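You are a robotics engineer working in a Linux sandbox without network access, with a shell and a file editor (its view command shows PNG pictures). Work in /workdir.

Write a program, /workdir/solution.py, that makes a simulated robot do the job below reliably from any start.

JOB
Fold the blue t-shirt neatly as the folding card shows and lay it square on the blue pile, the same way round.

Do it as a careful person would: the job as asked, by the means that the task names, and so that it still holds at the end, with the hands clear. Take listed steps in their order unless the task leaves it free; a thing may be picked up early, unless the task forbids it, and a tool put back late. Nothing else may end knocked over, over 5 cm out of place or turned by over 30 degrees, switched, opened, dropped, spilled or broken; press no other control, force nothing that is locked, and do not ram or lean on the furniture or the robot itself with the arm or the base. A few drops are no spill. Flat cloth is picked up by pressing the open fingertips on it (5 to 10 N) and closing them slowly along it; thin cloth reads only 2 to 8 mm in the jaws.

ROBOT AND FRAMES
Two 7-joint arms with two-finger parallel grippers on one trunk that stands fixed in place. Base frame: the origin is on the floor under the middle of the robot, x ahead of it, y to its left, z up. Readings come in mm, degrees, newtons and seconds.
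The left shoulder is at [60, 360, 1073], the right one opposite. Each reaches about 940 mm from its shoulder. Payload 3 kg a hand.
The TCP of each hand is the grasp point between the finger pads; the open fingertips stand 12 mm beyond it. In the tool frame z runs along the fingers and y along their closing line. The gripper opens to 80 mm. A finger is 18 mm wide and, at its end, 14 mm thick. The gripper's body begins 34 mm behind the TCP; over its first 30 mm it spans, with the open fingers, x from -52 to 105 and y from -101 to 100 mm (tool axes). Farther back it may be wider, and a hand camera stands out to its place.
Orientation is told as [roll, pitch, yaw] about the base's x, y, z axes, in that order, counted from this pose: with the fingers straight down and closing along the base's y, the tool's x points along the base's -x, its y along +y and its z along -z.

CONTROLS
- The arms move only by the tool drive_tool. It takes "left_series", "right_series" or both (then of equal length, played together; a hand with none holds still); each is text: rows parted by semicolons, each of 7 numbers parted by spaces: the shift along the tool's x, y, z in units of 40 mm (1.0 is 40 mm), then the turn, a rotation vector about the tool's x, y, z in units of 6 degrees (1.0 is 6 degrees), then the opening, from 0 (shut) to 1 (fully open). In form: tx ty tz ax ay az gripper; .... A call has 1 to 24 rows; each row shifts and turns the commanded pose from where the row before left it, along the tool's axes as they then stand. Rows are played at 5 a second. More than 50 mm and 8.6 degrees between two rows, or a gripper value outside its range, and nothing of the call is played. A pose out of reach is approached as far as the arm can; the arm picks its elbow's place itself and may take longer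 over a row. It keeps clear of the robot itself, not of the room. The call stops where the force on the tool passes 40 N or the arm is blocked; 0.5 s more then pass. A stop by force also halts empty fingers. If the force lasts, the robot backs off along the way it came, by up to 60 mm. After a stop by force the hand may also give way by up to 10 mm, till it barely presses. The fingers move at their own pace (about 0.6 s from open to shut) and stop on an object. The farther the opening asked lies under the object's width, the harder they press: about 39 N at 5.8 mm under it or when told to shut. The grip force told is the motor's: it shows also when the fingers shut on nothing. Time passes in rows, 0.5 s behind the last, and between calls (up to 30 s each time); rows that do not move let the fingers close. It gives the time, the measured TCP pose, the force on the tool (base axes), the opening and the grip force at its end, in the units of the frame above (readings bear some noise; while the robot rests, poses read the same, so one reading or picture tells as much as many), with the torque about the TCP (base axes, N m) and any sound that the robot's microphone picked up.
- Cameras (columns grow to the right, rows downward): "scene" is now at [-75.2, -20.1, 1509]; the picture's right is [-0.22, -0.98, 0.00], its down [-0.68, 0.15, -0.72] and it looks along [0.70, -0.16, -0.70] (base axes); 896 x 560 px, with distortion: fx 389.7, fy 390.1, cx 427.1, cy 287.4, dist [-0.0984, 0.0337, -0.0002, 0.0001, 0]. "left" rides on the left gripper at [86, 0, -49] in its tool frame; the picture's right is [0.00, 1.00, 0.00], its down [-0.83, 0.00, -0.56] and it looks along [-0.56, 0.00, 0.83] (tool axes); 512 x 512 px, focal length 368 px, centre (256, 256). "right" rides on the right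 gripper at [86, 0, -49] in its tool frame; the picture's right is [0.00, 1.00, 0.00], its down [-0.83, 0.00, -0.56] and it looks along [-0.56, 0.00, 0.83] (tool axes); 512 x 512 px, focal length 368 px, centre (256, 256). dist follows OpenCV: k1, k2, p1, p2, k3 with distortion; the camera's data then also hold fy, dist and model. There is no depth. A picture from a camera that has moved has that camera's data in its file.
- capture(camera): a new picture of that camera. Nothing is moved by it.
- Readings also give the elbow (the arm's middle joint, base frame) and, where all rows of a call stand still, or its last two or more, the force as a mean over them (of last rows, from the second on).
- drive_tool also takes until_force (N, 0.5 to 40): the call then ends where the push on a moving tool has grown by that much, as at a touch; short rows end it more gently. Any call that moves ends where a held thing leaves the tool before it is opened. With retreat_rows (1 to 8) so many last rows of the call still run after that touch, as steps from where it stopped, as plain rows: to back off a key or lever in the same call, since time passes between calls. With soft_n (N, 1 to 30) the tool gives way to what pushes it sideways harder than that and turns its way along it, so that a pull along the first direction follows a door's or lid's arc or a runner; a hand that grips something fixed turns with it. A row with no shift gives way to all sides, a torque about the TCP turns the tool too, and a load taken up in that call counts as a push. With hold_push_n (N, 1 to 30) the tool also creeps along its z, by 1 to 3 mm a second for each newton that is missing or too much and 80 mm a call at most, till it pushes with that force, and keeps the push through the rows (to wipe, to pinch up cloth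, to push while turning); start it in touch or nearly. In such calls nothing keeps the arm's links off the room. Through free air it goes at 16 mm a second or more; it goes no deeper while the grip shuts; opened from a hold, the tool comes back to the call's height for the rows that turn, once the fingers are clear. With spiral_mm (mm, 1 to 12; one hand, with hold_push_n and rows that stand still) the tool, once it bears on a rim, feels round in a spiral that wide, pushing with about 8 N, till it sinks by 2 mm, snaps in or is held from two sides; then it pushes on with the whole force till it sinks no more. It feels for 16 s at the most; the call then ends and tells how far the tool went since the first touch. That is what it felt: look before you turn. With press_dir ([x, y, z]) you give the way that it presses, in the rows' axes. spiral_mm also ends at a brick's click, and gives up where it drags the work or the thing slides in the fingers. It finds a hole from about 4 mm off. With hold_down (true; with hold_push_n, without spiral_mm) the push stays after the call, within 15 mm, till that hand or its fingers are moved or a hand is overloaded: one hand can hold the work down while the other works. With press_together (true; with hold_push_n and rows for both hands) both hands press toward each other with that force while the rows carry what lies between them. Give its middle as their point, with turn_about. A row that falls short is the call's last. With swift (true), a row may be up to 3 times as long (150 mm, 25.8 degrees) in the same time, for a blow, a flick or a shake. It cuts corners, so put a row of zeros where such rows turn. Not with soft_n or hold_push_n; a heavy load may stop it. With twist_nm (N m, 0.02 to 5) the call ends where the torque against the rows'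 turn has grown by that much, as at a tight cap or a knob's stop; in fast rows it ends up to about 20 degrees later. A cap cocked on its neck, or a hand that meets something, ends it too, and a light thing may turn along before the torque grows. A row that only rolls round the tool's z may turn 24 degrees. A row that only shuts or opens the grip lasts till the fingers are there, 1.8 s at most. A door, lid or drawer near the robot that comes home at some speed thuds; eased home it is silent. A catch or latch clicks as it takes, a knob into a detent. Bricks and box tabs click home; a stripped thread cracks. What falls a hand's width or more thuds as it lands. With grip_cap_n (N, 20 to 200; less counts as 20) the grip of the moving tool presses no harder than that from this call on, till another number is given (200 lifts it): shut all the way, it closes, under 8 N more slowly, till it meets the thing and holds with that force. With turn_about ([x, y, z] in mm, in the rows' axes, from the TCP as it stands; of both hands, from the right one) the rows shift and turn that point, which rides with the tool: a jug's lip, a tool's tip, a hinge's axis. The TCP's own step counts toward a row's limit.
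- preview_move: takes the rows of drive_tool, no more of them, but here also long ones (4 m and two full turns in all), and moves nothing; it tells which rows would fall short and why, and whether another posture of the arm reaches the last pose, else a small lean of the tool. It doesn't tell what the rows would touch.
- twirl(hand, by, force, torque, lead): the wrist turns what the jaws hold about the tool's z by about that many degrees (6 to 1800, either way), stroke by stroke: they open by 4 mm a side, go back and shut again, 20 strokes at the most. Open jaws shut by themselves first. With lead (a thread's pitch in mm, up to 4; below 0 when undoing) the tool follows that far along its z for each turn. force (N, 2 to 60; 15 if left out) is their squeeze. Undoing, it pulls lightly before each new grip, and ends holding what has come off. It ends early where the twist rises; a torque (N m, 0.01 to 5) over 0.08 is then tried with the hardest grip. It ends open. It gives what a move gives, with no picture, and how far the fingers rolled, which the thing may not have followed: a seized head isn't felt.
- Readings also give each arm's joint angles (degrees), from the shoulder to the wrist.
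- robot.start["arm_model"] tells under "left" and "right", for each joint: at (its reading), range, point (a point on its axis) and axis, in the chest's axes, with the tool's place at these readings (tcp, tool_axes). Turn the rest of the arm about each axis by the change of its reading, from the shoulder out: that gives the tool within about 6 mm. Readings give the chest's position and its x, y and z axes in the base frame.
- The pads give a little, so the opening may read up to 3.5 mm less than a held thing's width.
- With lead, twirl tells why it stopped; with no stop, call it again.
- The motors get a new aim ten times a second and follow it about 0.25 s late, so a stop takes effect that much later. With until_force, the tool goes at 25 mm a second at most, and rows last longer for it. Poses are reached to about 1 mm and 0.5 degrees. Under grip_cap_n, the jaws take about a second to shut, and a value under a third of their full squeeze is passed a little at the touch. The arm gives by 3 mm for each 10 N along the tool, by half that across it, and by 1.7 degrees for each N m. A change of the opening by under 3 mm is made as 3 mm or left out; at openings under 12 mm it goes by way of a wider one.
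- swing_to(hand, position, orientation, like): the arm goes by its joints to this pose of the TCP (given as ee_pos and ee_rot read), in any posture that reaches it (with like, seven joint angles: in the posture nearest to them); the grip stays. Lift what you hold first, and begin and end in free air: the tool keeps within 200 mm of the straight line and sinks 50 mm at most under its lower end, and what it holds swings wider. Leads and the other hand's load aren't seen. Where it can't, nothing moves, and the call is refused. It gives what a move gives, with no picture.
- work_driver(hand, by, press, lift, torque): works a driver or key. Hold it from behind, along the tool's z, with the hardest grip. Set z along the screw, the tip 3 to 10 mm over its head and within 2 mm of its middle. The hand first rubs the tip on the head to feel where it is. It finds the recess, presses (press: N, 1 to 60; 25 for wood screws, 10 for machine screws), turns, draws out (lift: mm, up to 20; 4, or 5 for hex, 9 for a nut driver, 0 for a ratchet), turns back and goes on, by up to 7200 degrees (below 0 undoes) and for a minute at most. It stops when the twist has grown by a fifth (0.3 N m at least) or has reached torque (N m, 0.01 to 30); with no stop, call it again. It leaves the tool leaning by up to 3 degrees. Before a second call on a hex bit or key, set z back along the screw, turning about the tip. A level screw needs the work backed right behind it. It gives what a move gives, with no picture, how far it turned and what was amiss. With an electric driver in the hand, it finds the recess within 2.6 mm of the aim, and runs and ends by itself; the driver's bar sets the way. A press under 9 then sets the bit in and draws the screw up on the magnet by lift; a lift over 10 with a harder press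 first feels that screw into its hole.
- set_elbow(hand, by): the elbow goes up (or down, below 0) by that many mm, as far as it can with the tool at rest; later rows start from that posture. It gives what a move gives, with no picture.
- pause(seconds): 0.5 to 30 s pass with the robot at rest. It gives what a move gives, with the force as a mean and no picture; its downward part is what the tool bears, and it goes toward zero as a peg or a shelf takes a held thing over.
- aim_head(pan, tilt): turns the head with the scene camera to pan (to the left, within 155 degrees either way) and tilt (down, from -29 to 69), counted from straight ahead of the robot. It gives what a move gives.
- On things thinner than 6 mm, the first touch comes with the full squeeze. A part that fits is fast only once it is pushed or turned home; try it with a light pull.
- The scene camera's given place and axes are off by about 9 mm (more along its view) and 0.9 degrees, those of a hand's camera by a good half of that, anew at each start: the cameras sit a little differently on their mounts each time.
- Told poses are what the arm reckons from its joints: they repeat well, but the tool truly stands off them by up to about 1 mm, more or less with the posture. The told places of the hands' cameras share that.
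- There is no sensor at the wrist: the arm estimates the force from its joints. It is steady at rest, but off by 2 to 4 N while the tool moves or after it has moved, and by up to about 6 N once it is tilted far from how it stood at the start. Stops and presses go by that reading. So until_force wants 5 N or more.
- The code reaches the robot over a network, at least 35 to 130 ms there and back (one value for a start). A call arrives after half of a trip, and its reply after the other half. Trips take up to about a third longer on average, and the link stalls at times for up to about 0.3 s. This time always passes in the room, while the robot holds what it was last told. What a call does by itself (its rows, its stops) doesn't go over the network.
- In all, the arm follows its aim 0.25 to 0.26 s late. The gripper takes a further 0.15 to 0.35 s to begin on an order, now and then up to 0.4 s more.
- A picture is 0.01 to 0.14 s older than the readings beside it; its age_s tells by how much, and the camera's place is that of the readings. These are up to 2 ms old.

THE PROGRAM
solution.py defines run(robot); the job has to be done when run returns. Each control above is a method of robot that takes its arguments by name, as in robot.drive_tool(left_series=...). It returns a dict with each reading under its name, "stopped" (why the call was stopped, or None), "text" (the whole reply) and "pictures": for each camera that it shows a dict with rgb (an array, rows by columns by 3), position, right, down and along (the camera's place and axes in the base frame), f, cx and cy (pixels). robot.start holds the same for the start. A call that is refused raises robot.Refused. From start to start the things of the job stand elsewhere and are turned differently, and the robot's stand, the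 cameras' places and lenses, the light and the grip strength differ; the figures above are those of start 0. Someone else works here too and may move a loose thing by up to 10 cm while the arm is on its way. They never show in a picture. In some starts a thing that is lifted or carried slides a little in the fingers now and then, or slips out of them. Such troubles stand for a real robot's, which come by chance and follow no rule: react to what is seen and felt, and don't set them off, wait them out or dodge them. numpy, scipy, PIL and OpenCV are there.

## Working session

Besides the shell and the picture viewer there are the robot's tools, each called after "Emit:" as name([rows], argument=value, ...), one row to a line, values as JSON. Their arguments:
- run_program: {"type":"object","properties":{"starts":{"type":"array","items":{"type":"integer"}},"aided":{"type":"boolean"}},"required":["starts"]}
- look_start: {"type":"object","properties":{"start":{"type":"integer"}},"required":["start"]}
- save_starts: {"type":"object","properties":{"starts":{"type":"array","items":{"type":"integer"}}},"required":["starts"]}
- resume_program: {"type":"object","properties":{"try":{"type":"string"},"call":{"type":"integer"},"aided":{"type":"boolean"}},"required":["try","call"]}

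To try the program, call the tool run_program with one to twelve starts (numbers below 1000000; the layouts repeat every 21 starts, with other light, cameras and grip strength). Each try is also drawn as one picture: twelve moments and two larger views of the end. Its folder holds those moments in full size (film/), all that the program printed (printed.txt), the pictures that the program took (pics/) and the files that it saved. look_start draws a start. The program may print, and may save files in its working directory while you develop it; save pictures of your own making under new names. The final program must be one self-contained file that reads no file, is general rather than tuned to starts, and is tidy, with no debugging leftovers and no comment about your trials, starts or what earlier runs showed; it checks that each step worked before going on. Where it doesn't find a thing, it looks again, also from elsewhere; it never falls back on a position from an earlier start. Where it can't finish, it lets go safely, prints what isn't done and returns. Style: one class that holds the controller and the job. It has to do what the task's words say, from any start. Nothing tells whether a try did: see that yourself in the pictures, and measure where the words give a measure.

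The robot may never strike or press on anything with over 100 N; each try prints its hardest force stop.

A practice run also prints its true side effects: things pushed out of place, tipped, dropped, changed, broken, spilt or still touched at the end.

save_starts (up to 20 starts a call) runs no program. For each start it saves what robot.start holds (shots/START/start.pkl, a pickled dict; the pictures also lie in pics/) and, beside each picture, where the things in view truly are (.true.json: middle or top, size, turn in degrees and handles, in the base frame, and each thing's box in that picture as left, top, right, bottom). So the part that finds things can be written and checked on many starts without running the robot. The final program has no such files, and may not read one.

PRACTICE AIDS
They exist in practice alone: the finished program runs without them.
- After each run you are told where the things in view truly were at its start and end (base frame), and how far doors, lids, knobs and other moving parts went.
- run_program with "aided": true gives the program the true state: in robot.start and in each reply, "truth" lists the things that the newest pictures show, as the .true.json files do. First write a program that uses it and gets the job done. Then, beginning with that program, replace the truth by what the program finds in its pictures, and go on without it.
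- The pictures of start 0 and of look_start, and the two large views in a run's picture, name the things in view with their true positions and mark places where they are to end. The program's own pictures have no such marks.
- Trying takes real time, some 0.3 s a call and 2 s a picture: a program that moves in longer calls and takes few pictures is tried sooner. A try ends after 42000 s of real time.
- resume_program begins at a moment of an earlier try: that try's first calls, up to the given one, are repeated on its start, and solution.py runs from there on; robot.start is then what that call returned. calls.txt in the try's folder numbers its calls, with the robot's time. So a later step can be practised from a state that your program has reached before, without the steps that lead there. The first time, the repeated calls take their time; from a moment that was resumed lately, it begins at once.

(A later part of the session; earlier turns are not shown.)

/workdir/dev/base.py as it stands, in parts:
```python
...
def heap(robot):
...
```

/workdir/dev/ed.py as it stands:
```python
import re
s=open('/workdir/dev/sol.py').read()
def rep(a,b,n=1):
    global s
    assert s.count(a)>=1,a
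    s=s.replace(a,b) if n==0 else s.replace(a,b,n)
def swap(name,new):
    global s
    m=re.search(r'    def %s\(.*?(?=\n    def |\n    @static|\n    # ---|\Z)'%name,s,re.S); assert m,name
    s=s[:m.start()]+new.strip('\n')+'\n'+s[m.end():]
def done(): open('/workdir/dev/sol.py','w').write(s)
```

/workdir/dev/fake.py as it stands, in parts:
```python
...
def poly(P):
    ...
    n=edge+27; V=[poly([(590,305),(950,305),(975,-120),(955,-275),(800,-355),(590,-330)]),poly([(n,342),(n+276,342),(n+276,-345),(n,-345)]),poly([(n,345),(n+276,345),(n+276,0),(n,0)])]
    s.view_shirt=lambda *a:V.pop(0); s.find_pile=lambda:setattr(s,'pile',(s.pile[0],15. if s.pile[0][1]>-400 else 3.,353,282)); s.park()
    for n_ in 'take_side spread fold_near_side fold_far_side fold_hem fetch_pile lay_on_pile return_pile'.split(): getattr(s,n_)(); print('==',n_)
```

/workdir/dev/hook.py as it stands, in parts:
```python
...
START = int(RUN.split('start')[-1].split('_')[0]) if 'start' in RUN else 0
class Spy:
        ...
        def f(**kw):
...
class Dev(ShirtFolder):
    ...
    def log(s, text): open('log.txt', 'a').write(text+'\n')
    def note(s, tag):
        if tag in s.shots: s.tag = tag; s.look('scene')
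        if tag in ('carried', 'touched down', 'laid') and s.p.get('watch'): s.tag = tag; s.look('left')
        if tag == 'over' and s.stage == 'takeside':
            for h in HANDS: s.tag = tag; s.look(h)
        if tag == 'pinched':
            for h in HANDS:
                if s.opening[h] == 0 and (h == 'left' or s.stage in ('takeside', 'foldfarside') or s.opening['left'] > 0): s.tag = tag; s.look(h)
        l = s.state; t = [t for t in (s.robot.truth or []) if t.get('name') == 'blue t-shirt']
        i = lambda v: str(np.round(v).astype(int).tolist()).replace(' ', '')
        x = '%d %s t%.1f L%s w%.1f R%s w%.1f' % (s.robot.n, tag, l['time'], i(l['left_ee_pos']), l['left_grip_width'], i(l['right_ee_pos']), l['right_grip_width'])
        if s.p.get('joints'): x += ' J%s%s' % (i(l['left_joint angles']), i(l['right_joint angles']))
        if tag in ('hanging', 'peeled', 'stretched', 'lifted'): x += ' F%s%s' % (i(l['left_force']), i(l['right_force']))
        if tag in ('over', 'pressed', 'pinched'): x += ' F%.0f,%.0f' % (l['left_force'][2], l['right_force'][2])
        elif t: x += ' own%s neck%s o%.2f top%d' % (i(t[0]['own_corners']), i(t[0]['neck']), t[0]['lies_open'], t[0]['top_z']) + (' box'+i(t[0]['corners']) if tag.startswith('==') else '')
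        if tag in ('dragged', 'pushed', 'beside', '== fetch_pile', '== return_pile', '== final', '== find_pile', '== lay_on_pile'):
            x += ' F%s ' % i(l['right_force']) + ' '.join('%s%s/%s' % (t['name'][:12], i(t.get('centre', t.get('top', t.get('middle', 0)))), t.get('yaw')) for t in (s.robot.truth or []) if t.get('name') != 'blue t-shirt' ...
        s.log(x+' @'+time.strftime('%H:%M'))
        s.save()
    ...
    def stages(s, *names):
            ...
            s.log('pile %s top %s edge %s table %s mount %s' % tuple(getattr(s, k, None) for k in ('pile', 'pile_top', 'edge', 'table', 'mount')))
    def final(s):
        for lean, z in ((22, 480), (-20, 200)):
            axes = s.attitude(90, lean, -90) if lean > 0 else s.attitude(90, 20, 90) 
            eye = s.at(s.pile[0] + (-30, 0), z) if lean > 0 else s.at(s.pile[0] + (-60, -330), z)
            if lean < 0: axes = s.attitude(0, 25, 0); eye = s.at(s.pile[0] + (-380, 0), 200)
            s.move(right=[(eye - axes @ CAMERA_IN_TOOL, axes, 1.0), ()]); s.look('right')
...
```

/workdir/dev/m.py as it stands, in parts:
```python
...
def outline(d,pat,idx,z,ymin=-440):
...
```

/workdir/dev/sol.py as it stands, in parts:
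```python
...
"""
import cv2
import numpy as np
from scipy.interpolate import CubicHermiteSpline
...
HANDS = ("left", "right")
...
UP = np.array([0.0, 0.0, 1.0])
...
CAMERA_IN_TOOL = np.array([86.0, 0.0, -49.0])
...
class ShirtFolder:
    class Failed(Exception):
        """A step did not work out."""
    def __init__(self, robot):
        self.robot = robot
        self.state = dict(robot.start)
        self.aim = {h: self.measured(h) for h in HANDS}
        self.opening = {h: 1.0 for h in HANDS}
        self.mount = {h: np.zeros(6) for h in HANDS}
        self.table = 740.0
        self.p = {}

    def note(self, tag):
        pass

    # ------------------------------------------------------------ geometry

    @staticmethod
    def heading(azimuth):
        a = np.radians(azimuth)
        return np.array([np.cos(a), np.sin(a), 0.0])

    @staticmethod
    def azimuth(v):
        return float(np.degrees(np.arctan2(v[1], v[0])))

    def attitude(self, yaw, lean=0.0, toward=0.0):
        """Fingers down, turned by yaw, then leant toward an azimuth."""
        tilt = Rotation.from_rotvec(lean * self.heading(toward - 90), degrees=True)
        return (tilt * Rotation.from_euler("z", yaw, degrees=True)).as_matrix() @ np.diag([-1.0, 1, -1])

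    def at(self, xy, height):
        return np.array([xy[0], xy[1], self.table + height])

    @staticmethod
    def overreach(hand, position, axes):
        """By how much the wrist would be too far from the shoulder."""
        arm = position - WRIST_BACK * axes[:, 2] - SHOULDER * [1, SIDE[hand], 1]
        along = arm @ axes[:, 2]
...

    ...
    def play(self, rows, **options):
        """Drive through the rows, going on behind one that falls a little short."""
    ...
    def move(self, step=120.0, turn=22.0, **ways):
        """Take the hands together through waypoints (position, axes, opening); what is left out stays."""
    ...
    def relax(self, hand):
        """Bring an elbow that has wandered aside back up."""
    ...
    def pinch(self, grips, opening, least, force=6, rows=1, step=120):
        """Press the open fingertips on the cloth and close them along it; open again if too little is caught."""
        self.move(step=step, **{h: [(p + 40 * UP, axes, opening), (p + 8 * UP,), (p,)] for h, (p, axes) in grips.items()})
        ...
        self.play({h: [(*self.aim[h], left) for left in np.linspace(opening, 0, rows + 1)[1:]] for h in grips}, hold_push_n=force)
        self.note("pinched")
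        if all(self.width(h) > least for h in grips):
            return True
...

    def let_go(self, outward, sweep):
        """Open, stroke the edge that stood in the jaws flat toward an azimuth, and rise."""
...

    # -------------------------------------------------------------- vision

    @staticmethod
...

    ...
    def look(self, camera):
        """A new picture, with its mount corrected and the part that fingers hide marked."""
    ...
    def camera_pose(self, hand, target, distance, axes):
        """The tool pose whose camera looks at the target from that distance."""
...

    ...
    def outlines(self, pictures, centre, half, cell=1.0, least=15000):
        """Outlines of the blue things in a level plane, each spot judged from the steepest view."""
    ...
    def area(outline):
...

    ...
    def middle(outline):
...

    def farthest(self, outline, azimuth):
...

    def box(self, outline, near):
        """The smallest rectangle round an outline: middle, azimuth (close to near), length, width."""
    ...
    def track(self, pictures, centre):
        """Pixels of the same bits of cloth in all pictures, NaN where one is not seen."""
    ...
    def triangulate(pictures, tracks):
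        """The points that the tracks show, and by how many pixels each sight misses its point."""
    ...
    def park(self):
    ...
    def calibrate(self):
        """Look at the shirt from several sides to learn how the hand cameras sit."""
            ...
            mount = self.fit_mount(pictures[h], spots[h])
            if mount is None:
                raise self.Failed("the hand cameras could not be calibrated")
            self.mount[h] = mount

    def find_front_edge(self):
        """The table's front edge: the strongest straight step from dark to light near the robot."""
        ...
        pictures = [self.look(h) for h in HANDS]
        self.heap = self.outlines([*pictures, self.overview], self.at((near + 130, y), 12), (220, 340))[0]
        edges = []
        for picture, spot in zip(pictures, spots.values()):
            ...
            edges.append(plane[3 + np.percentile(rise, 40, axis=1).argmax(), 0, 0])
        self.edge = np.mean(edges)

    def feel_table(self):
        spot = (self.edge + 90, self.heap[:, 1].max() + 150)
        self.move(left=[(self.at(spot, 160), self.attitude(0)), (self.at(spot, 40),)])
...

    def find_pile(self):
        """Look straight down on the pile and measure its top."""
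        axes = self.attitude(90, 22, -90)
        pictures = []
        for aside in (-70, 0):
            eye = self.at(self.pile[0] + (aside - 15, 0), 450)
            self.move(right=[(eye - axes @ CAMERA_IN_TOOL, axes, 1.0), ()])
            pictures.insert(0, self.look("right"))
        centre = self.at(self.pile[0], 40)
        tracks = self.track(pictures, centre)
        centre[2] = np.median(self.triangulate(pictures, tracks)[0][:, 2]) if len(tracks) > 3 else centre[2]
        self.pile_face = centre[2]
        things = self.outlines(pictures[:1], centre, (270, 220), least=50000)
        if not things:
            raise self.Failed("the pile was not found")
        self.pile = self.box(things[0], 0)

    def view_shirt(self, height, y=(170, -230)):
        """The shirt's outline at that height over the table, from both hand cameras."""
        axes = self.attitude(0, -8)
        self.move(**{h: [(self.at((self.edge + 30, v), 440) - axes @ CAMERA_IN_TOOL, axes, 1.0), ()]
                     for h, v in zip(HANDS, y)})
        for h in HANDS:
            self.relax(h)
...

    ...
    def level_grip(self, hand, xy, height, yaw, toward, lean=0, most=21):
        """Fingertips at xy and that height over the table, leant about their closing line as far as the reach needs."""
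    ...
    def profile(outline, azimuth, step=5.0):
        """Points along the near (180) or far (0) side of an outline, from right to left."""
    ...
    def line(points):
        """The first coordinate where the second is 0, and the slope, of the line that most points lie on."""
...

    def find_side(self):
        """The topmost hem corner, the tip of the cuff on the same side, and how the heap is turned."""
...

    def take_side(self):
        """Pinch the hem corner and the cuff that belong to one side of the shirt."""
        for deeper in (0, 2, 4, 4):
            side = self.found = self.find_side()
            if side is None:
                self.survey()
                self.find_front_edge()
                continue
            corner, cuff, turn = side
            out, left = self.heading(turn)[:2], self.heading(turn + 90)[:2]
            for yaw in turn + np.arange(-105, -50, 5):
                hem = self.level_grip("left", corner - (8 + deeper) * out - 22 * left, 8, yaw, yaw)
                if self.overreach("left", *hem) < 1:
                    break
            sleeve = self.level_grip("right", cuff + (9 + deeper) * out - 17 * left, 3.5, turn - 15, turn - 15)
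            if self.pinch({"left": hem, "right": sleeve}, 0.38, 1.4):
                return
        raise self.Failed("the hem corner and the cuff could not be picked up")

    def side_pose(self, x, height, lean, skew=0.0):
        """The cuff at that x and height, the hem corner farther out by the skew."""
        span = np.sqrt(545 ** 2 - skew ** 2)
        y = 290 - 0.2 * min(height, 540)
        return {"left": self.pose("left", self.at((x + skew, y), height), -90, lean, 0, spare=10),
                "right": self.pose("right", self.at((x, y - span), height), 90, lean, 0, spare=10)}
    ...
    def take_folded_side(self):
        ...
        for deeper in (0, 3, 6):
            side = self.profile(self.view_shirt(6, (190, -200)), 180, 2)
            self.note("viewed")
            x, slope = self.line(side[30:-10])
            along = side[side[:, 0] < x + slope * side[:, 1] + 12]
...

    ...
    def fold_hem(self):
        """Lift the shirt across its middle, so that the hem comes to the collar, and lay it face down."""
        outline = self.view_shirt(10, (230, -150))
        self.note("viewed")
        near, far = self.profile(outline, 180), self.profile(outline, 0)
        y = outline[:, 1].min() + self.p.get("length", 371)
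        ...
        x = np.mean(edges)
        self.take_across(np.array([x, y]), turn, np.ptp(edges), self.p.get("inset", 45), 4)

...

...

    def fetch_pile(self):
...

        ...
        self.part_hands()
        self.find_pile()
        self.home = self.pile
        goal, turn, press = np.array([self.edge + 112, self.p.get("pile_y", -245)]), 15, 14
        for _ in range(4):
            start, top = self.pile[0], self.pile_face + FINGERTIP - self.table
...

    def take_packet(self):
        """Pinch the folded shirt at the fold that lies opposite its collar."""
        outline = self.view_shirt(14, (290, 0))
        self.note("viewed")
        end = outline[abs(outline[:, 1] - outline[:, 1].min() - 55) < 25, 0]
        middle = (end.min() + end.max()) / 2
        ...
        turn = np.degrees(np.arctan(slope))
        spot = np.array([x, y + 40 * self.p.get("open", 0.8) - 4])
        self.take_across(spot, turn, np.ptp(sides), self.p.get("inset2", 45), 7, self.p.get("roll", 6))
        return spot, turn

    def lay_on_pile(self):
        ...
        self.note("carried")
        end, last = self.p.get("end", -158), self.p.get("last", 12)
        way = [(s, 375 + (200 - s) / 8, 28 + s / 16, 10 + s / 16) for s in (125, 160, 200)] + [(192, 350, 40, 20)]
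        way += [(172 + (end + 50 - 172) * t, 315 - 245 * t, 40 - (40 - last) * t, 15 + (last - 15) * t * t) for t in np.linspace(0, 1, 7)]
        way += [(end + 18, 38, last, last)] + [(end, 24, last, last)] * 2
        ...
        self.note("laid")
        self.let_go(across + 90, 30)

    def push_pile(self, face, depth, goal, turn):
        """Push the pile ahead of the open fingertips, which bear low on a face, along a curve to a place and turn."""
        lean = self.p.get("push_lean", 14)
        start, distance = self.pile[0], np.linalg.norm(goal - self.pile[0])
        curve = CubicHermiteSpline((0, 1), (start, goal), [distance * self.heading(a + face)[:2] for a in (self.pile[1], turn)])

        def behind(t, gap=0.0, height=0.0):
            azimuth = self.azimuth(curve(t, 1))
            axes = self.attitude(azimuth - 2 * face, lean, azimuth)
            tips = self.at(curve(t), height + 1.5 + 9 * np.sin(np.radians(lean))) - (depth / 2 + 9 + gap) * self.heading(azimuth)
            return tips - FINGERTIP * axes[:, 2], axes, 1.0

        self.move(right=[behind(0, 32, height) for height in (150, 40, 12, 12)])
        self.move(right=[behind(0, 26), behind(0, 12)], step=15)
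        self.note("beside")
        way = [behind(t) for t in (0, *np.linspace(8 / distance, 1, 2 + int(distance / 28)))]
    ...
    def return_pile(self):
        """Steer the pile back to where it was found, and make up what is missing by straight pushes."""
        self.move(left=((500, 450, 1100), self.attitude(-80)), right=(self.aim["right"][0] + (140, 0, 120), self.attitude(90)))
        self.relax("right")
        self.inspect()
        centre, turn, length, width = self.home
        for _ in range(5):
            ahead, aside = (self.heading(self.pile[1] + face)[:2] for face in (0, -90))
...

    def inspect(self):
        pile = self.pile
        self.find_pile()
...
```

View /workdir/pics/a.jpg

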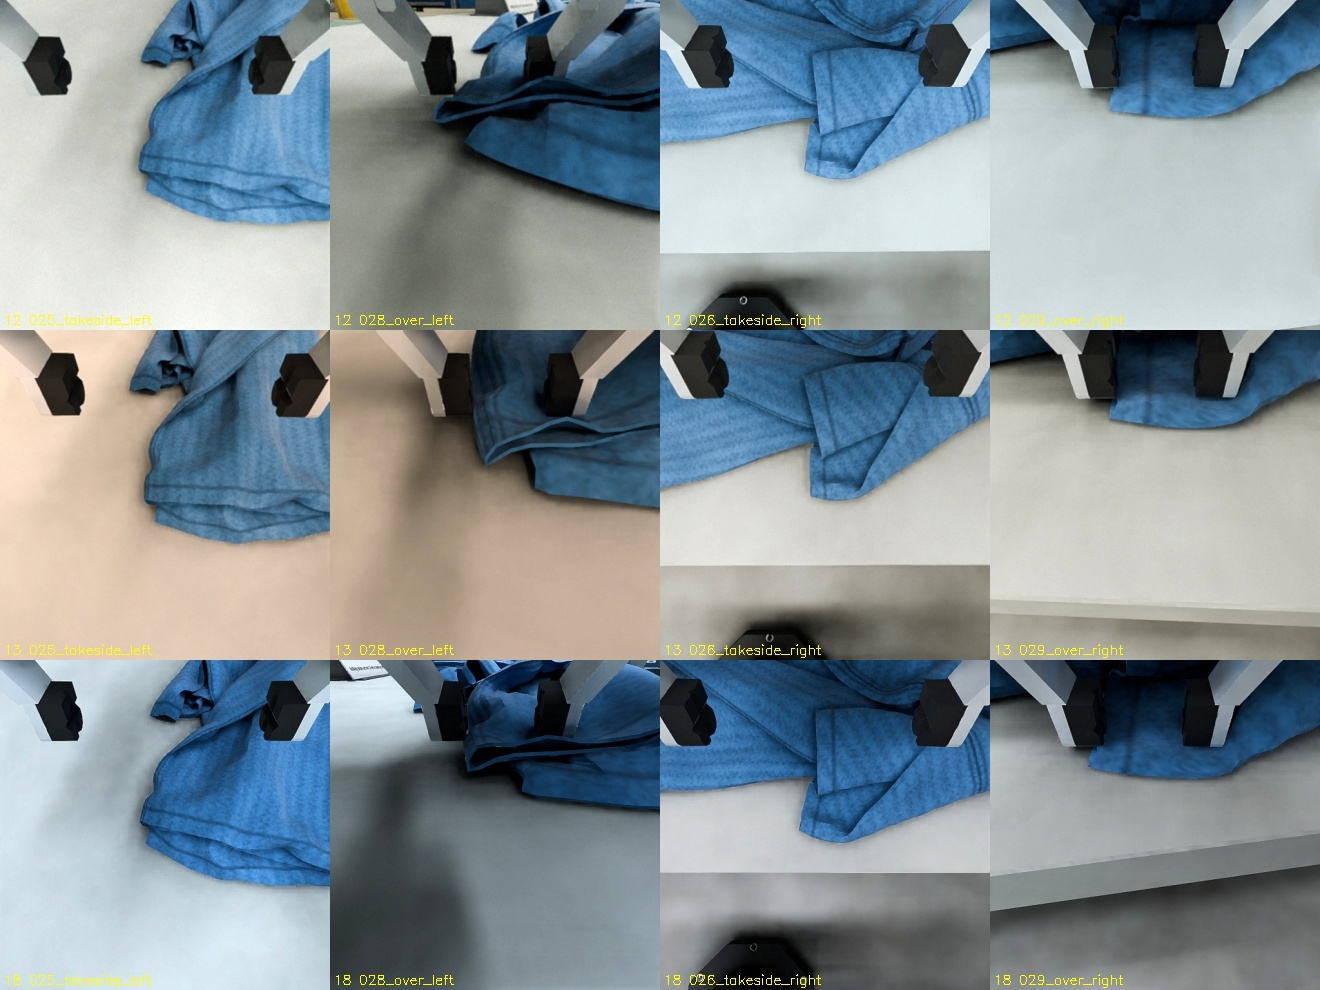

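```bash
cd /workdir; python - <<'E'
exec(open('dev/ed.py').read())
rep('''        self.table = 740.0
        self.p = {}
''','''        self.table = 740.0
        self.home = None
        self.p = {}

    def work(self):
        steps = (("find the shirt and the pile", self.get_ready),
                 ("pick the shirt up", self.take_side),
                 ("spread it face down", self.spread),
                 ("fold one side in", self.fold_near_side),
                 ("fold the other side in", self.fold_far_side),
                 ("bring the hem to the collar", self.fold_hem),
                 ("bring the pile within reach", self.fetch_pile),
                 ("lay the shirt square on the pile", self.lay_on_pile))
        for index, (_, step) in enumerate(steps):
            if not self.attempt(step, ", ".join(name for name, _ in steps[index:])):
                break
        if self.home is not None:
            self.attempt(self.return_pile, "put the pile back in its place")

    def attempt(self, step, undone):
        """Do a step; if it fails, let go safely and tell what is left undone."""
        try:
            step()
            return True
        except (self.Failed, self.robot.Refused, ValueError, IndexError) as trouble:
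            print(f"Not done: {undone} ({trouble}).")
            self.withdraw()
            return False
''')
rep('''        self.note("pinched")
''','''        if self.state["stopped"]:
            self.play({h: [(*self.aim[h], 0)] for h in grips}, hold_push_n=force)
        self.note("pinched")
''')
rep('''    # -------------------------------------------------------------- vision
''','''    def withdraw(self):
        """Set down what the hands hold, open them and raise them clear."""
        held = {h: self.aim[h][0] for h in HANDS if self.opening[h] == 0}
        with suppress(self.Failed, self.robot.Refused):
            if held:
                x, _, z = np.min(list(held.values()), axis=0)
                shift = np.array([np.clip(x, self.edge + 60, self.edge + 200) - x, 0, 0])
                drop = max(z - self.table - 70, 0) * UP
                self.move(step=45, turn=8, until_force=15, **{h: [(p + shift,), (p + shift - drop,)] for h, p in held.items()})
        with suppress(self.Failed, self.robot.Refused):
            self.move(**{h: (None, None, 1.0) for h in HANDS})
            self.move(step=45, **{h: (self.at(self.aim[h][0], max(self.aim[h][0][2] - self.table, 200)),) for h in HANDS})

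    # -------------------------------------------------------------- vision
''')
rep('import cv2\n','from contextlib import suppress\n\nimport cv2\n')
swap('survey','''
    def get_ready(self):
        for _ in range(3):
            self.survey()
            if self.calibrate() and self.find_front_edge():
                return self.feel_table()
        raise self.Failed("the shirt could not be made out from near")

    def survey(self):
        """Find the shirt and the pile roughly, from the head, turning it if need be."""
        self.park()
        for pan in (None, -15, -35, 5):
            if pan is not None:
                self.state.update(self.robot.aim_head(pan=pan, tilt=45))
            self.overview = self.look("scene")
            things = self.outlines([self.overview], self.at((750, -200), 20), (400, 950), 3.0, 25000)
            if len(things) >= 2:
                pile = max(things, key=lambda o: self.area(o) / np.prod(self.box(o, 0)[2:]))
                self.pile = self.box(pile, 0)
                self.heap = next(o for o in things if o is not pile)
                return
        raise self.Failed("the shirt and the pile were not both found")
''')
rep('''            if mount is None:
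                raise self.Failed("the hand cameras could not be calibrated")
            self.mount[h] = mount
''','''            if mount is None:
                return False
            self.mount[h] += mount
        return True
''')
rep('''        self.heap = self.outlines([*pictures, self.overview], self.at((near + 130, y), 12), (220, 340))[0]
''','''        things = self.outlines([*pictures, self.overview], self.at((near + 130, y), 12), (220, 340))
        if not things or np.linalg.norm(self.middle(things[0]) - self.middle(self.heap)) > 45:
            return False
        self.heap = things[0]
''')
rep('''        self.edge = np.mean(edges)
''','''        self.edge = np.mean(edges)
        self.found = edges
        return np.ptp(edges) < 30
''')
swap('find_pile','''
    def find_pile(self):
        """Look straight down on the pile, from anew if it is not where it was expected; give its outline."""
        axes = self.attitude(90, 22, -90)
        for _ in range(4):
            pictures = []
            for aside in (-70, 0):
                eye = self.at(self.pile[0] + (aside - 15, 0), 450)
                self.move(right=[(eye - axes @ CAMERA_IN_TOOL, axes, 1.0), ()])
                pictures.insert(0, self.look("right"))
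            centre = self.at(self.pile[0], 40)
            tracks = self.track(pictures, centre)
            centre[2] = np.median(self.triangulate(pictures, tracks)[0][:, 2]) if len(tracks) > 3 else centre[2]
            self.pile_face = centre[2]
            things = self.outlines(pictures[:1], centre, (270, 220), least=50000)
            if not things:
                self.survey()
                continue
            self.pile = self.box(things[0], 0)
            if np.linalg.norm(self.pile[0] - centre[:2]) < 35:
                return things[0]
        raise self.Failed("the pile was not found")
''')
swap('view_shirt','''
    def view_shirt(self, height, spots, least, most):
        """The shirt's outline at that height, seen from over two spots in y; its depth and length must fit the limits."""
        axes = self.attitude(0, -8)
        right = self.pile[0][1] + self.pile[3] / 2 + 25
        centre = self.at((self.edge + 220, (right + 480) / 2), height)
        for ahead, aside in ((30, 0), (80, 40), (0, -40)):
            self.move(**{h: [(self.at((self.edge + ahead, y + aside), 440) - axes @ CAMERA_IN_TOOL, axes, 1.0), ()]
                         for h, y in zip(HANDS, spots)})
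            for h in HANDS:
                self.relax(h)
            things = self.outlines([self.look(h) for h in HANDS], centre, (320, (480 - right) / 2))
            self.found = things and np.ptp(things[0], axis=0)
            self.note("viewed")
            if things and (least < np.ptp(things[0], axis=0)).all() and (np.ptp(things[0], axis=0) < most).all():
                return things[0]
        raise self.Failed("the shirt does not lie as the last step should have left it")
''')
rep('''            side = self.profile(self.view_shirt(6, (190, -200)), 180, 2)
            self.note("viewed")
''','''            side = self.profile(self.view_shirt(6, (190, -200), (250, 580), (520, 760)), 180, 2)
''')
rep('''        outline = self.view_shirt(10, (230, -150))
        self.note("viewed")
''','''        outline = self.view_shirt(10, (230, -150), (235, 620), (340, 740))
''')
rep('''        outline = self.view_shirt(14, (290, 0))
        self.note("viewed")
''','''        outline = self.view_shirt(14, (290, 0), (235, 300), (360, 420))
''')
swap('find_side','''
    def find_tip(self, hand, xy, height, azimuth):
        """The tip of cloth that points toward an azimuth near a spot; NaN if there is none."""
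        things = self.outlines([self.look(hand)], self.at(xy, height), (45, 45), least=500)
        return self.farthest(things[0], azimuth) if things else np.full(2, np.nan)

    def find_side(self):
        """The topmost hem corner, the tip of the cuff on the same side, and how the heap is turned."""
        near = self.profile(self.heap, 180)
        near = near[near[:, 1] < near[-1, 1] - 110]
        notch = np.argmax(near[4:, 0] - near[:-4, 0])
        turn = -np.degrees(np.arctan(self.line(near[notch + 6:])[1]))
        rough = self.farthest(self.heap[self.heap[:, 1] > near[-1, 1]], turn + 12), near[notch] + (0, 8)
        poses = (self.camera_pose("left", self.at(rough[0] - (25, 10), 10), 230, self.attitude(-70, 12, 70)),
                 self.camera_pose("right", self.at(rough[1] + (10, -10), 10), 230, self.attitude(0, -25)))
        self.move(**{h: [pose, ()] for h, pose in zip(HANDS, poses)})
        tips = self.find_tip("left", rough[0], 15, turn + 12), self.find_tip("right", rough[1], 10, turn + 135)
        return (*tips, turn) if np.abs(np.subtract(tips, rough)).max() < 40 else None
''')
swap('take_side','''
    def take_side(self):
        """Pinch the hem corner and the cuff that belong to one side of the shirt."""
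        for deeper in (0, 0, 2, 4, 4):
            side = self.find_side()
            if side is not None:
                corner, cuff, turn = side
                out, left = self.heading(turn)[:2], self.heading(turn + 90)[:2]
                for yaw in turn + np.arange(-105, -50, 5):
                    hem = self.level_grip("left", corner - (8 + deeper) * out - 22 * left, 8, yaw, yaw)
                    if self.overreach("left", *hem) < 1:
                        break
                sleeve = self.level_grip("right", cuff + (9 + deeper) * out - 17 * left, 3.5, turn - 15, turn - 15)
                grips = {"left": hem, "right": sleeve}
                self.move(**{h: [(p + 40 * UP, axes, 0.38), ()] for h, (p, axes) in grips.items()})
                moved = np.linalg.norm(self.find_tip("right", cuff, 10, turn + 135) - cuff)
                self.found = side, moved
                if moved < 15 and self.pinch(grips, 0.38, 1.4):
                    return
                self.move(**{h: (self.aim[h][0] + 120 * UP,) for h in HANDS})
            self.survey()
            self.find_front_edge()
        raise self.Failed("the hem corner and the cuff could not be picked up")
''')
rep('''        self.find_pile()
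        self.home = self.pile
        goal, turn, press = np.array([self.edge + 112, self.p.get("pile_y", -245)]), 15, 14
''','''        along = (self.find_pile() - self.pile[0]) @ self.heading(self.pile[1])[:2]
        if along.mean() > 0:
            raise self.Failed("the pile's collar does not point away from the robot")
        self.home = self.pile
        goal, turn, press = np.array([self.edge + 110, self.p.get("pile_y", -245)]), self.p.get("pile_turn", 20), 14
''')
rep('''y + 40 * self.p.get("open", 0.8) - 4]''','''y + 40 * self.p.get("open", 0.8) - self.p.get("margin", 14)]''')
rep('self.p.get("end", -158)','self.p.get("end", -145)')
rep('for s in (125, 160, 200)] + [(192, 350, 40, 20)]','for s in (130, 170, 212)] + [(204, 355, 40, 20)]')
rep('way += [(172 + (end + 50 - 172) * t, 315 - 245 * t,','way += [(184 + (end + 50 - 184) * t, 320 - 250 * t,')
rep('375 + (200 - s) / 8','380 + (212 - s) / 8')
rep('''        self.let_go(across + 90, 30)
''','''        self.let_go(across + 90, 30)
        self.check_stack()

    def check_stack(self):
        """The shirt must lie on the pile and reach no farther beyond it than the card allows."""
        pile, bare = self.pile, self.pile_face
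        self.clear_pile()
        frame = np.array([self.heading(pile[1] + side)[:2] for side in (0, 90)])
        beyond = np.abs((self.find_pile() - pile[0]) @ frame.T).max(0) - np.array(pile[2:]) / 2
        self.found = beyond, self.pile_face - bare
        if self.pile_face < bare + 10 or beyond.max() > 28:
            raise self.Failed("the shirt does not lie within the pile's edges")

    def clear_pile(self):
        self.move(left=((500, 450, 1100), self.attitude(-80)), right=(self.at(self.pile[0] - (30, 100), 300), self.attitude(90)))
        self.relax("right")
''')
rep('''        self.move(left=((500, 450, 1100), self.attitude(-80)), right=(self.aim["right"][0] + (140, 0, 120), self.attitude(90)))
        self.relax("right")
        self.inspect()
''','''        self.clear_pile()
''')
rep('''            self.inspect()
            self.pile = self.stack
''','''            self.find_pile()
''')
i=s.index('\n    def inspect(self):'); s=s[:i]
rep('self.p.get("inset", 45)','self.p.get("inset", 44)'); rep('self.p.get("inset2", 45)','self.p.get("inset2", 46)')
done()
E
sed -n '/def fetch_pile/,$p' dev/sol.py
```

```text
    def fetch_pile(self):
        """Press on the pile's top and slide it to where both hands reach over it.

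        Its near half must stay borne by the table, so it is turned toward the left arm instead of drawn closer.
        """
        self.part_hands()
        along = (self.find_pile() - self.pile[0]) @ self.heading(self.pile[1])[:2]
        if along.mean() > 0:
            raise self.Failed("the pile's collar does not point away from the robot")
        self.home = self.pile
        goal, turn, press = np.array([self.edge + 110, self.p.get("pile_y", -245)]), self.p.get("pile_turn", 20), 14
        for _ in range(4):
            start, top = self.pile[0], self.pile_face + FINGERTIP - self.table
            self.move(right=[(self.at(start, top + 70), self.attitude(45), 1.0), (self.at(start, top + 20),)])
            self.move(right=(self.at(start, top - 25),), step=5, turn=8, until_force=6)
            self.pile_top = self.measured("right")[0][2] - FINGERTIP
            self.play({"right": [(*self.aim["right"], 1.0)] * 2}, hold_push_n=press)
            way = [(self.aim["right"][0] + (*(1.02 * t * (goal - start)), 0), self.attitude(45 + t * (turn - self.pile[1])))
                   for t in (0.005, 0.02, 0.055, 1)]
            self.move(right=way, step=32, turn=8, hold_push_n=press)
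            self.note("dragged")
            self.pile = self.aim["right"][0][:2], *self.pile[1:]
            self.move(step=45, right=(self.aim["right"][0] + 90 * UP,))
            self.find_pile()
            self.found = self.home, self.pile
            out, left = self.pile[0] - goal
            if -12 < out < 20 and abs(left) < 22 and abs(self.pile[1] - turn) < 7:
                return
        raise self.Failed("the pile could not be brought within reach")

    def take_packet(self):
        """Pinch the folded shirt at the fold that lies opposite its collar."""
        outline = self.view_shirt(14, (290, 0), (235, 300), (360, 420))
        end = outline[abs(outline[:, 1] - outline[:, 1].min() - 55) < 25, 0]
        middle = (end.min() + end.max()) / 2
        sides = np.median(end[end < middle]), np.median(end[end > middle])
        x = np.mean(sides)
        fold = outline[(abs(outline[:, 0] - x) < 100) & (outline[:, 1] < outline[:, 1].min() + 80)]
        y, slope = self.line((fold - (x, 0))[:, ::-1])
        turn = np.degrees(np.arctan(slope))
        spot = np.array([x, y + 40 * self.p.get("open", 0.8) - self.p.get("margin", 14)])
        self.take_across(spot, turn, np.ptp(sides), self.p.get("inset2", 46), 7, self.p.get("roll", 6))
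        return spot, turn

    def lay_on_pile(self):
        """Lift the folded shirt, swing it round and lay it face up on the pile, collar first."""
        spot, turn = self.take_packet()
        way = ((0, 60, 0.4), (30, 190, 1), (50, 300, 1), (50, 380, 1))
        self.follow([self.fold_pose(self.at(spot + (0, s), height), turn, (14 * t, -14 * t), t) for s, height, t in way], step=45)
        self.note("lifted")
        centre = np.array([*self.pile[0], self.pile_top])
        along, across = self.heading(self.pile[1]), self.pile[1] + 90
        start, over = self.at(spot + (0, 50), 380), centre + 90 * along + 390 * UP
        way = ((0, 0.2, 0.25, -10), (0.1, 0.7, 0.5, -5), (0.3, 1, 0.75, 0), (0.6, 1, 1, 5), (1, 1, 1, 10))
        self.follow([self.fold_pose(start + (over - start) * (t, t, z), turn + (across - turn) * swung, (14 + 18 * t, tip), 1)
                     for t, z, swung, tip in way], step=45, turn=12)
        self.note("carried")
        end, last = self.p.get("end", -145), self.p.get("last", 12)
        way = [(s, 380 + (212 - s) / 8, 28 + s / 16, 10 + s / 16) for s in (130, 170, 212)] + [(204, 355, 40, 20)]
        way += [(184 + (end + 50 - 184) * t, 320 - 250 * t, 40 - (40 - last) * t, 15 + (last - 15) * t * t) for t in np.linspace(0, 1, 7)]
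        way += [(end + 18, 38, last, last)] + [(end, 24, last, last)] * 2
        self.follow([self.fold_pose(centre + s * along + z * UP, across, tips, min(1, z / 200)) for s, z, *tips in way], step=140)
        self.note("laid")
        self.let_go(across + 90, 30)
        self.check_stack()

    def check_stack(self):
        """The shirt must lie on the pile and reach no farther beyond it than the card allows."""
        pile, bare = self.pile, self.pile_face
        self.clear_pile()
        frame = np.array([self.heading(pile[1] + side)[:2] for side in (0, 90)])
        beyond = np.abs((self.find_pile() - pile[0]) @ frame.T).max(0) - np.array(pile[2:]) / 2
        self.found = beyond, self.pile_face - bare
        if self.pile_face < bare + 10 or beyond.max() > 28:
            raise self.Failed("the shirt does not lie within the pile's edges")

    def clear_pile(self):
        self.move(left=((500, 450, 1100), self.attitude(-80)), right=(self.at(self.pile[0] - (30, 100), 300), self.attitude(90)))
        self.relax("right")

    def push_pile(self, face, depth, goal, turn):
        """Push the pile ahead of the open fingertips, which bear low on a face, along a curve to a place and turn."""
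        lean = self.p.get("push_lean", 14)
        start, distance = self.pile[0], np.linalg.norm(goal - self.pile[0])
        curve = CubicHermiteSpline((0, 1), (start, goal), [distance * self.heading(a + face)[:2] for a in (self.pile[1], turn)])

        def behind(t, gap=0.0, height=0.0):
            azimuth = self.azimuth(curve(t, 1))
            axes = self.attitude(azimuth - 2 * face, lean, azimuth)
            tips = self.at(curve(t), height + 1.5 + 9 * np.sin(np.radians(lean))) - (depth / 2 + 9 + gap) * self.heading(azimuth)
            return tips - FINGERTIP * axes[:, 2], axes, 1.0

        self.move(right=[behind(0, 32, height) for height in (150, 40, 12, 12)])
        self.move(right=[behind(0, 26), behind(0, 12)], step=15)
        self.note("beside")
        way = [behind(t) for t in (0, *np.linspace(8 / distance, 1, 2 + int(distance / 28)))]
        try:
            self.move(right=way, step=30)
        except self.Failed:
            pass
        self.note("pushed")
        now = self.measured("right")[0]
        t = np.clip(np.linalg.norm(now - way[0][0]) / np.linalg.norm(way[-1][0] - way[0][0]), 0, 1)
        self.pile = curve(t), *self.pile[1:]
        self.move(right=[behind(t, 30, 4), behind(t, 45, 150)], step=60)

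    def return_pile(self):
        """Steer the pile back to where it was found, and make up what is missing by straight pushes."""
        self.clear_pile()
        centre, turn, length, width = self.home
        for _ in range(5):
            ahead, aside = (self.heading(self.pile[1] + face)[:2] for face in (0, -90))
            out, right = np.array([ahead, aside]) @ (centre - self.pile[0])
            if right > 250:
                self.push_pile(-90, width, centre, turn)
            elif right > 20:
                self.push_pile(-90, width, self.pile[0] + right * aside, self.pile[1])
            elif out > 20:
                self.push_pile(0, length, self.pile[0] + out * ahead, self.pile[1])
            else:
                break
            self.find_pile()
        if np.linalg.norm(centre - self.pile[0]) > 40:
            raise self.Failed("the pile is not back in its place")
```

```bash
cd /workdir; python - <<'E'
exec(open('dev/ed.py').read())
rep('''        along = (self.find_pile() - self.pile[0]) @ self.heading(self.pile[1])[:2]
        if along.mean() > 0:
''','''        if self.middle(self.find_pile())[0] > self.pile[0][0]:
''')
rep('''            raise self.Failed("the shirt does not lie within the pile's edges")
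''','''            raise self.Failed("the shirt does not lie within the pile's edges")
        self.pile = pile
''')
done()
E
cat > dev/t4.py <<'E'
import sys,glob,pickle,cv2,re,numpy as np
np.set_printoptions(precision=1,suppress=True,legacy='1.25')
exec(open('dev/sol.py').read())
def load(f):
    p=pickle.load(open(f[:-4]+'.cam','rb')); p['rgb']=cv2.imread(f)[...,::-1]; p['free']=np.unpackbits(p['free'])[:p['rgb'].size//3].reshape(p['rgb'].shape[:2]); return p
for d in sorted(glob.glob('runs/%s_start*'%sys.argv[1])):
    s=ShirtFolder.__new__(ShirtFolder); s.table=740.; s.move=lambda **k:0; s.relax=lambda h:0; s.p={}; s.note=lambda t:0
    Q=[]; s.look=lambda c:load(Q.pop(0)); g=lambda t:sorted(glob.glob(d+'/v/*_%s_*.jpg'%t))
    Q[:]=g('survey'); s.survey(); m0=s.middle(s.heap); Q[:]=g('findfrontedge'); ok=s.find_front_edge(); e=s.found
    Q[:]=g('takeside'); c,cuff,turn=s.find_side(); Q[:]=g('over')[1:]; mv=s.find_tip('right',cuff,5,turn+135)-cuff
    Q[:]=g('foldfarside')[:2]; a=np.ptp(s.view_shirt(6,(190,-200),(250,580),(520,760)),axis=0)
    Q[:]=g('foldhem'); b=np.ptp(s.view_shirt(10,(230,-150),(235,620),(340,740)),axis=0)
    p0=s.pile[0]; Q[:]=g('fetchpile')[:2]*2; o=s.find_pile()
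    print(d[9:],ok,e,'heap shift',s.middle(s.heap)-m0,'tip',mv,a,b,'pile',s.pile[0]-p0,s.middle(o)-s.pile[0])
E
python dev/t4.py 030
```

```text
start12 True [510.0, 511.0] heap shift [ 8.4 -6.5] tip [-7.4  1.8] [359. 672.] [279. 688.] pile [17.  -3.9] [-5.3 -1.4]
start13 True [561.0, 560.0] heap shift [ 3.6 -3.2] tip [-7.  -0.6] [337. 677.] [289. 689.] pile [2.8 8.3] [-4.7 -0.2]
start14 True [561.0, 561.0] heap shift [-4.7  6.1] tip [-6.6 -1.1] [345. 670.] [288. 687.] pile [-7. 17.] [-5.4 -1.3]
start15 True [511.0, 509.0] heap shift [ 8.1 27. ] tip [-6.2  1.3] [329. 674.] [292. 691.] pile [-3.2 35.6] [-4.8  0.4]
start16 True [559.0, 559.0] heap shift [25.5  4.9] tip [-6.5 -0.7] [343. 672.] [286. 684.] pile [28.3 -6.9] [-5.1 -1.1]
start17 True [559.0, 560.0] heap shift [ -1.4 -20.2] tip [-6.9 -1.1] [335. 670.] [282. 683.] pile [ -9.4 -13.1] [-4.4  1.3]
start18 True [511.0, 509.0] heap shift [-2.7  4.1] tip [-6.1  1.9] [358. 683.] [282. 689.] pile [-11.    5.4] [-4.1  1.8]
start19 True [560.0, 558.0] heap shift [  7.  -15.7] tip [-5.8  0.8] [333. 675.] [294. 685.] pile [ 20.3 -18.9] [-5.3 -1.5]
start20 True [511.0, 510.0] heap shift [-19.  13.] tip [-6.5  0.3] [339. 671.] [294. 686.] pile [-30.1  28.2] [-4.5  1.7]
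start21 True [559.0, 559.0] heap shift [-22.7  10.2] tip [-7.2 -1.8] [350. 665.] [287. 681.] pile [-32.   22.8] [-4.2  2. ]
start22 True [560.0, 560.0] heap shift [-11.5   8.9] tip [-7.7  0.9] [348. 664.] [278. 679.] pile [-11.2  18.3] [-4.  2.]
start23 True [509.0, 509.0] heap shift [-2.3  5.7] tip [-6.6  0.9] [342. 676.] [290. 693.] pile [-2.6  8.7] [-4.7  0.7]
```

```bash
cd /workdir; python - <<'E'
exec(open('dev/ed.py').read())
rep('if not things or np.linalg.norm(self.middle(things[0]) - self.middle(self.heap)) > 45:','if not things:')
done()
h=open('dev/hook.py').read()
h=h.replace("        if tag == 'over' and s.stage == 'takeside':\n            for h in HANDS: s.tag = tag; s.look(h)\n","")
h=h.replace("    def final(s):","""    def attempt(s, step, undone):
        n = step.__name__; s.tag = s.stage = n.replace('_', ''); s.found = None
        def logged():
            try: step()
            except Exception: s.log(traceback.format_exc()); raise
        ok = super().attempt(logged, undone); s.note('== '+n+('' if ok else ' FAILED'))
        if s.found is not None: s.log('   found '+repr(s.found).replace('array', '').replace('np.float64', '').replace('\\n', ''))
        return ok
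    def check_stack(s):
        s.log('   found '+repr(s.found).replace('array', '').replace('np.float64', '').replace('\\n', '')); s.tag = s.stage = 'checkstack'; super().check_stack()
    def final(s):""")
h=h.replace("        for lean, z in ((22, 480), (-20, 200)):","        for lean, z in ((-20, 200),):")
open('dev/hook.py','w').write(h)
f=open('dev/fake.py').read()
f=f.replace("s.find_pile=lambda:setattr(s,'pile',(s.pile[0],15. if s.pile[0][1]>-400 else 3.,353,282));","s.find_tip=lambda h,xy,*a:xy; s.find_pile=lambda:(setattr(s,'pile',(s.pile[0],20. if s.pile[0][1]>-400 else 3.,353,282)),setattr(s,'pile_face',s.pile_face+11*hasattr(s,'pile_top')),poly([(-130,-100),(100,-100),(100,100),(-130,100)])+s.pile[0])[2];")
open('dev/fake.py','w').write(f)
E
cat > dev/r15.py <<'E'
def run(robot):
    s = Dev(Spy(robot)); k=START%12; s.p['joints']=1; s.shots=()
    margin=[12,18][k%2]
    s.p.update(inset=[38,43,48][k//2%3],margin=margin,roll=[6,10][k//6],end=-183+46-round(.8*(margin-4)))
    s.log(str(s.p))
    s.work(); s.stages('final')
    s.log('edge %s table %s'%(s.edge,s.table))
E
cat dev/sol.py dev/hook.py dev/r15.py > solution.py; cp dev/sol.py dev/sol_031.py; python dev/fake.py 2>&1 | grep -vE "pinched|viewed" | tail -22
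```

```text
== spread
opened 16.1 [671 283 768] [ 811 -251  768]
== fold_near_side
peeled 23.0 [ 870  331 1270] [ 870 -297 1270]
dragged back 26.5 [455 331 995] [ 455 -297 1005]
laid 29.4 [784 318 766] [ 784 -284  766]
opened 30.1 [784 318 766] [ 784 -284  766]
== fold_far_side
lifted 57.1 [ 770  370 1136] [ 576  359 1134]
laid 60.4 [769  40 777] [576  40 776]
opened 61.1 [769  40 777] [576  40 776]
== fold_hem
dragged 73.8 [ 500  450 1100] [ 617 -236  787]
== fetch_pile
lifted 98.2 [ 767   72 1131] [ 578   65 1131]
carried 101.7 [ 664 -119 1175] [ 733 -297 1176]
laid 105.0 [ 447 -200  811] [ 512 -378  810]
opened 105.7 [ 447 -200  811] [ 512 -378  810]
== lay_on_pile
beside 112.2 [ 500  450 1100] [561 -81 755]
pushed 116.5 [ 500  450 1100] [ 762 -527  755]
== return_pile
```

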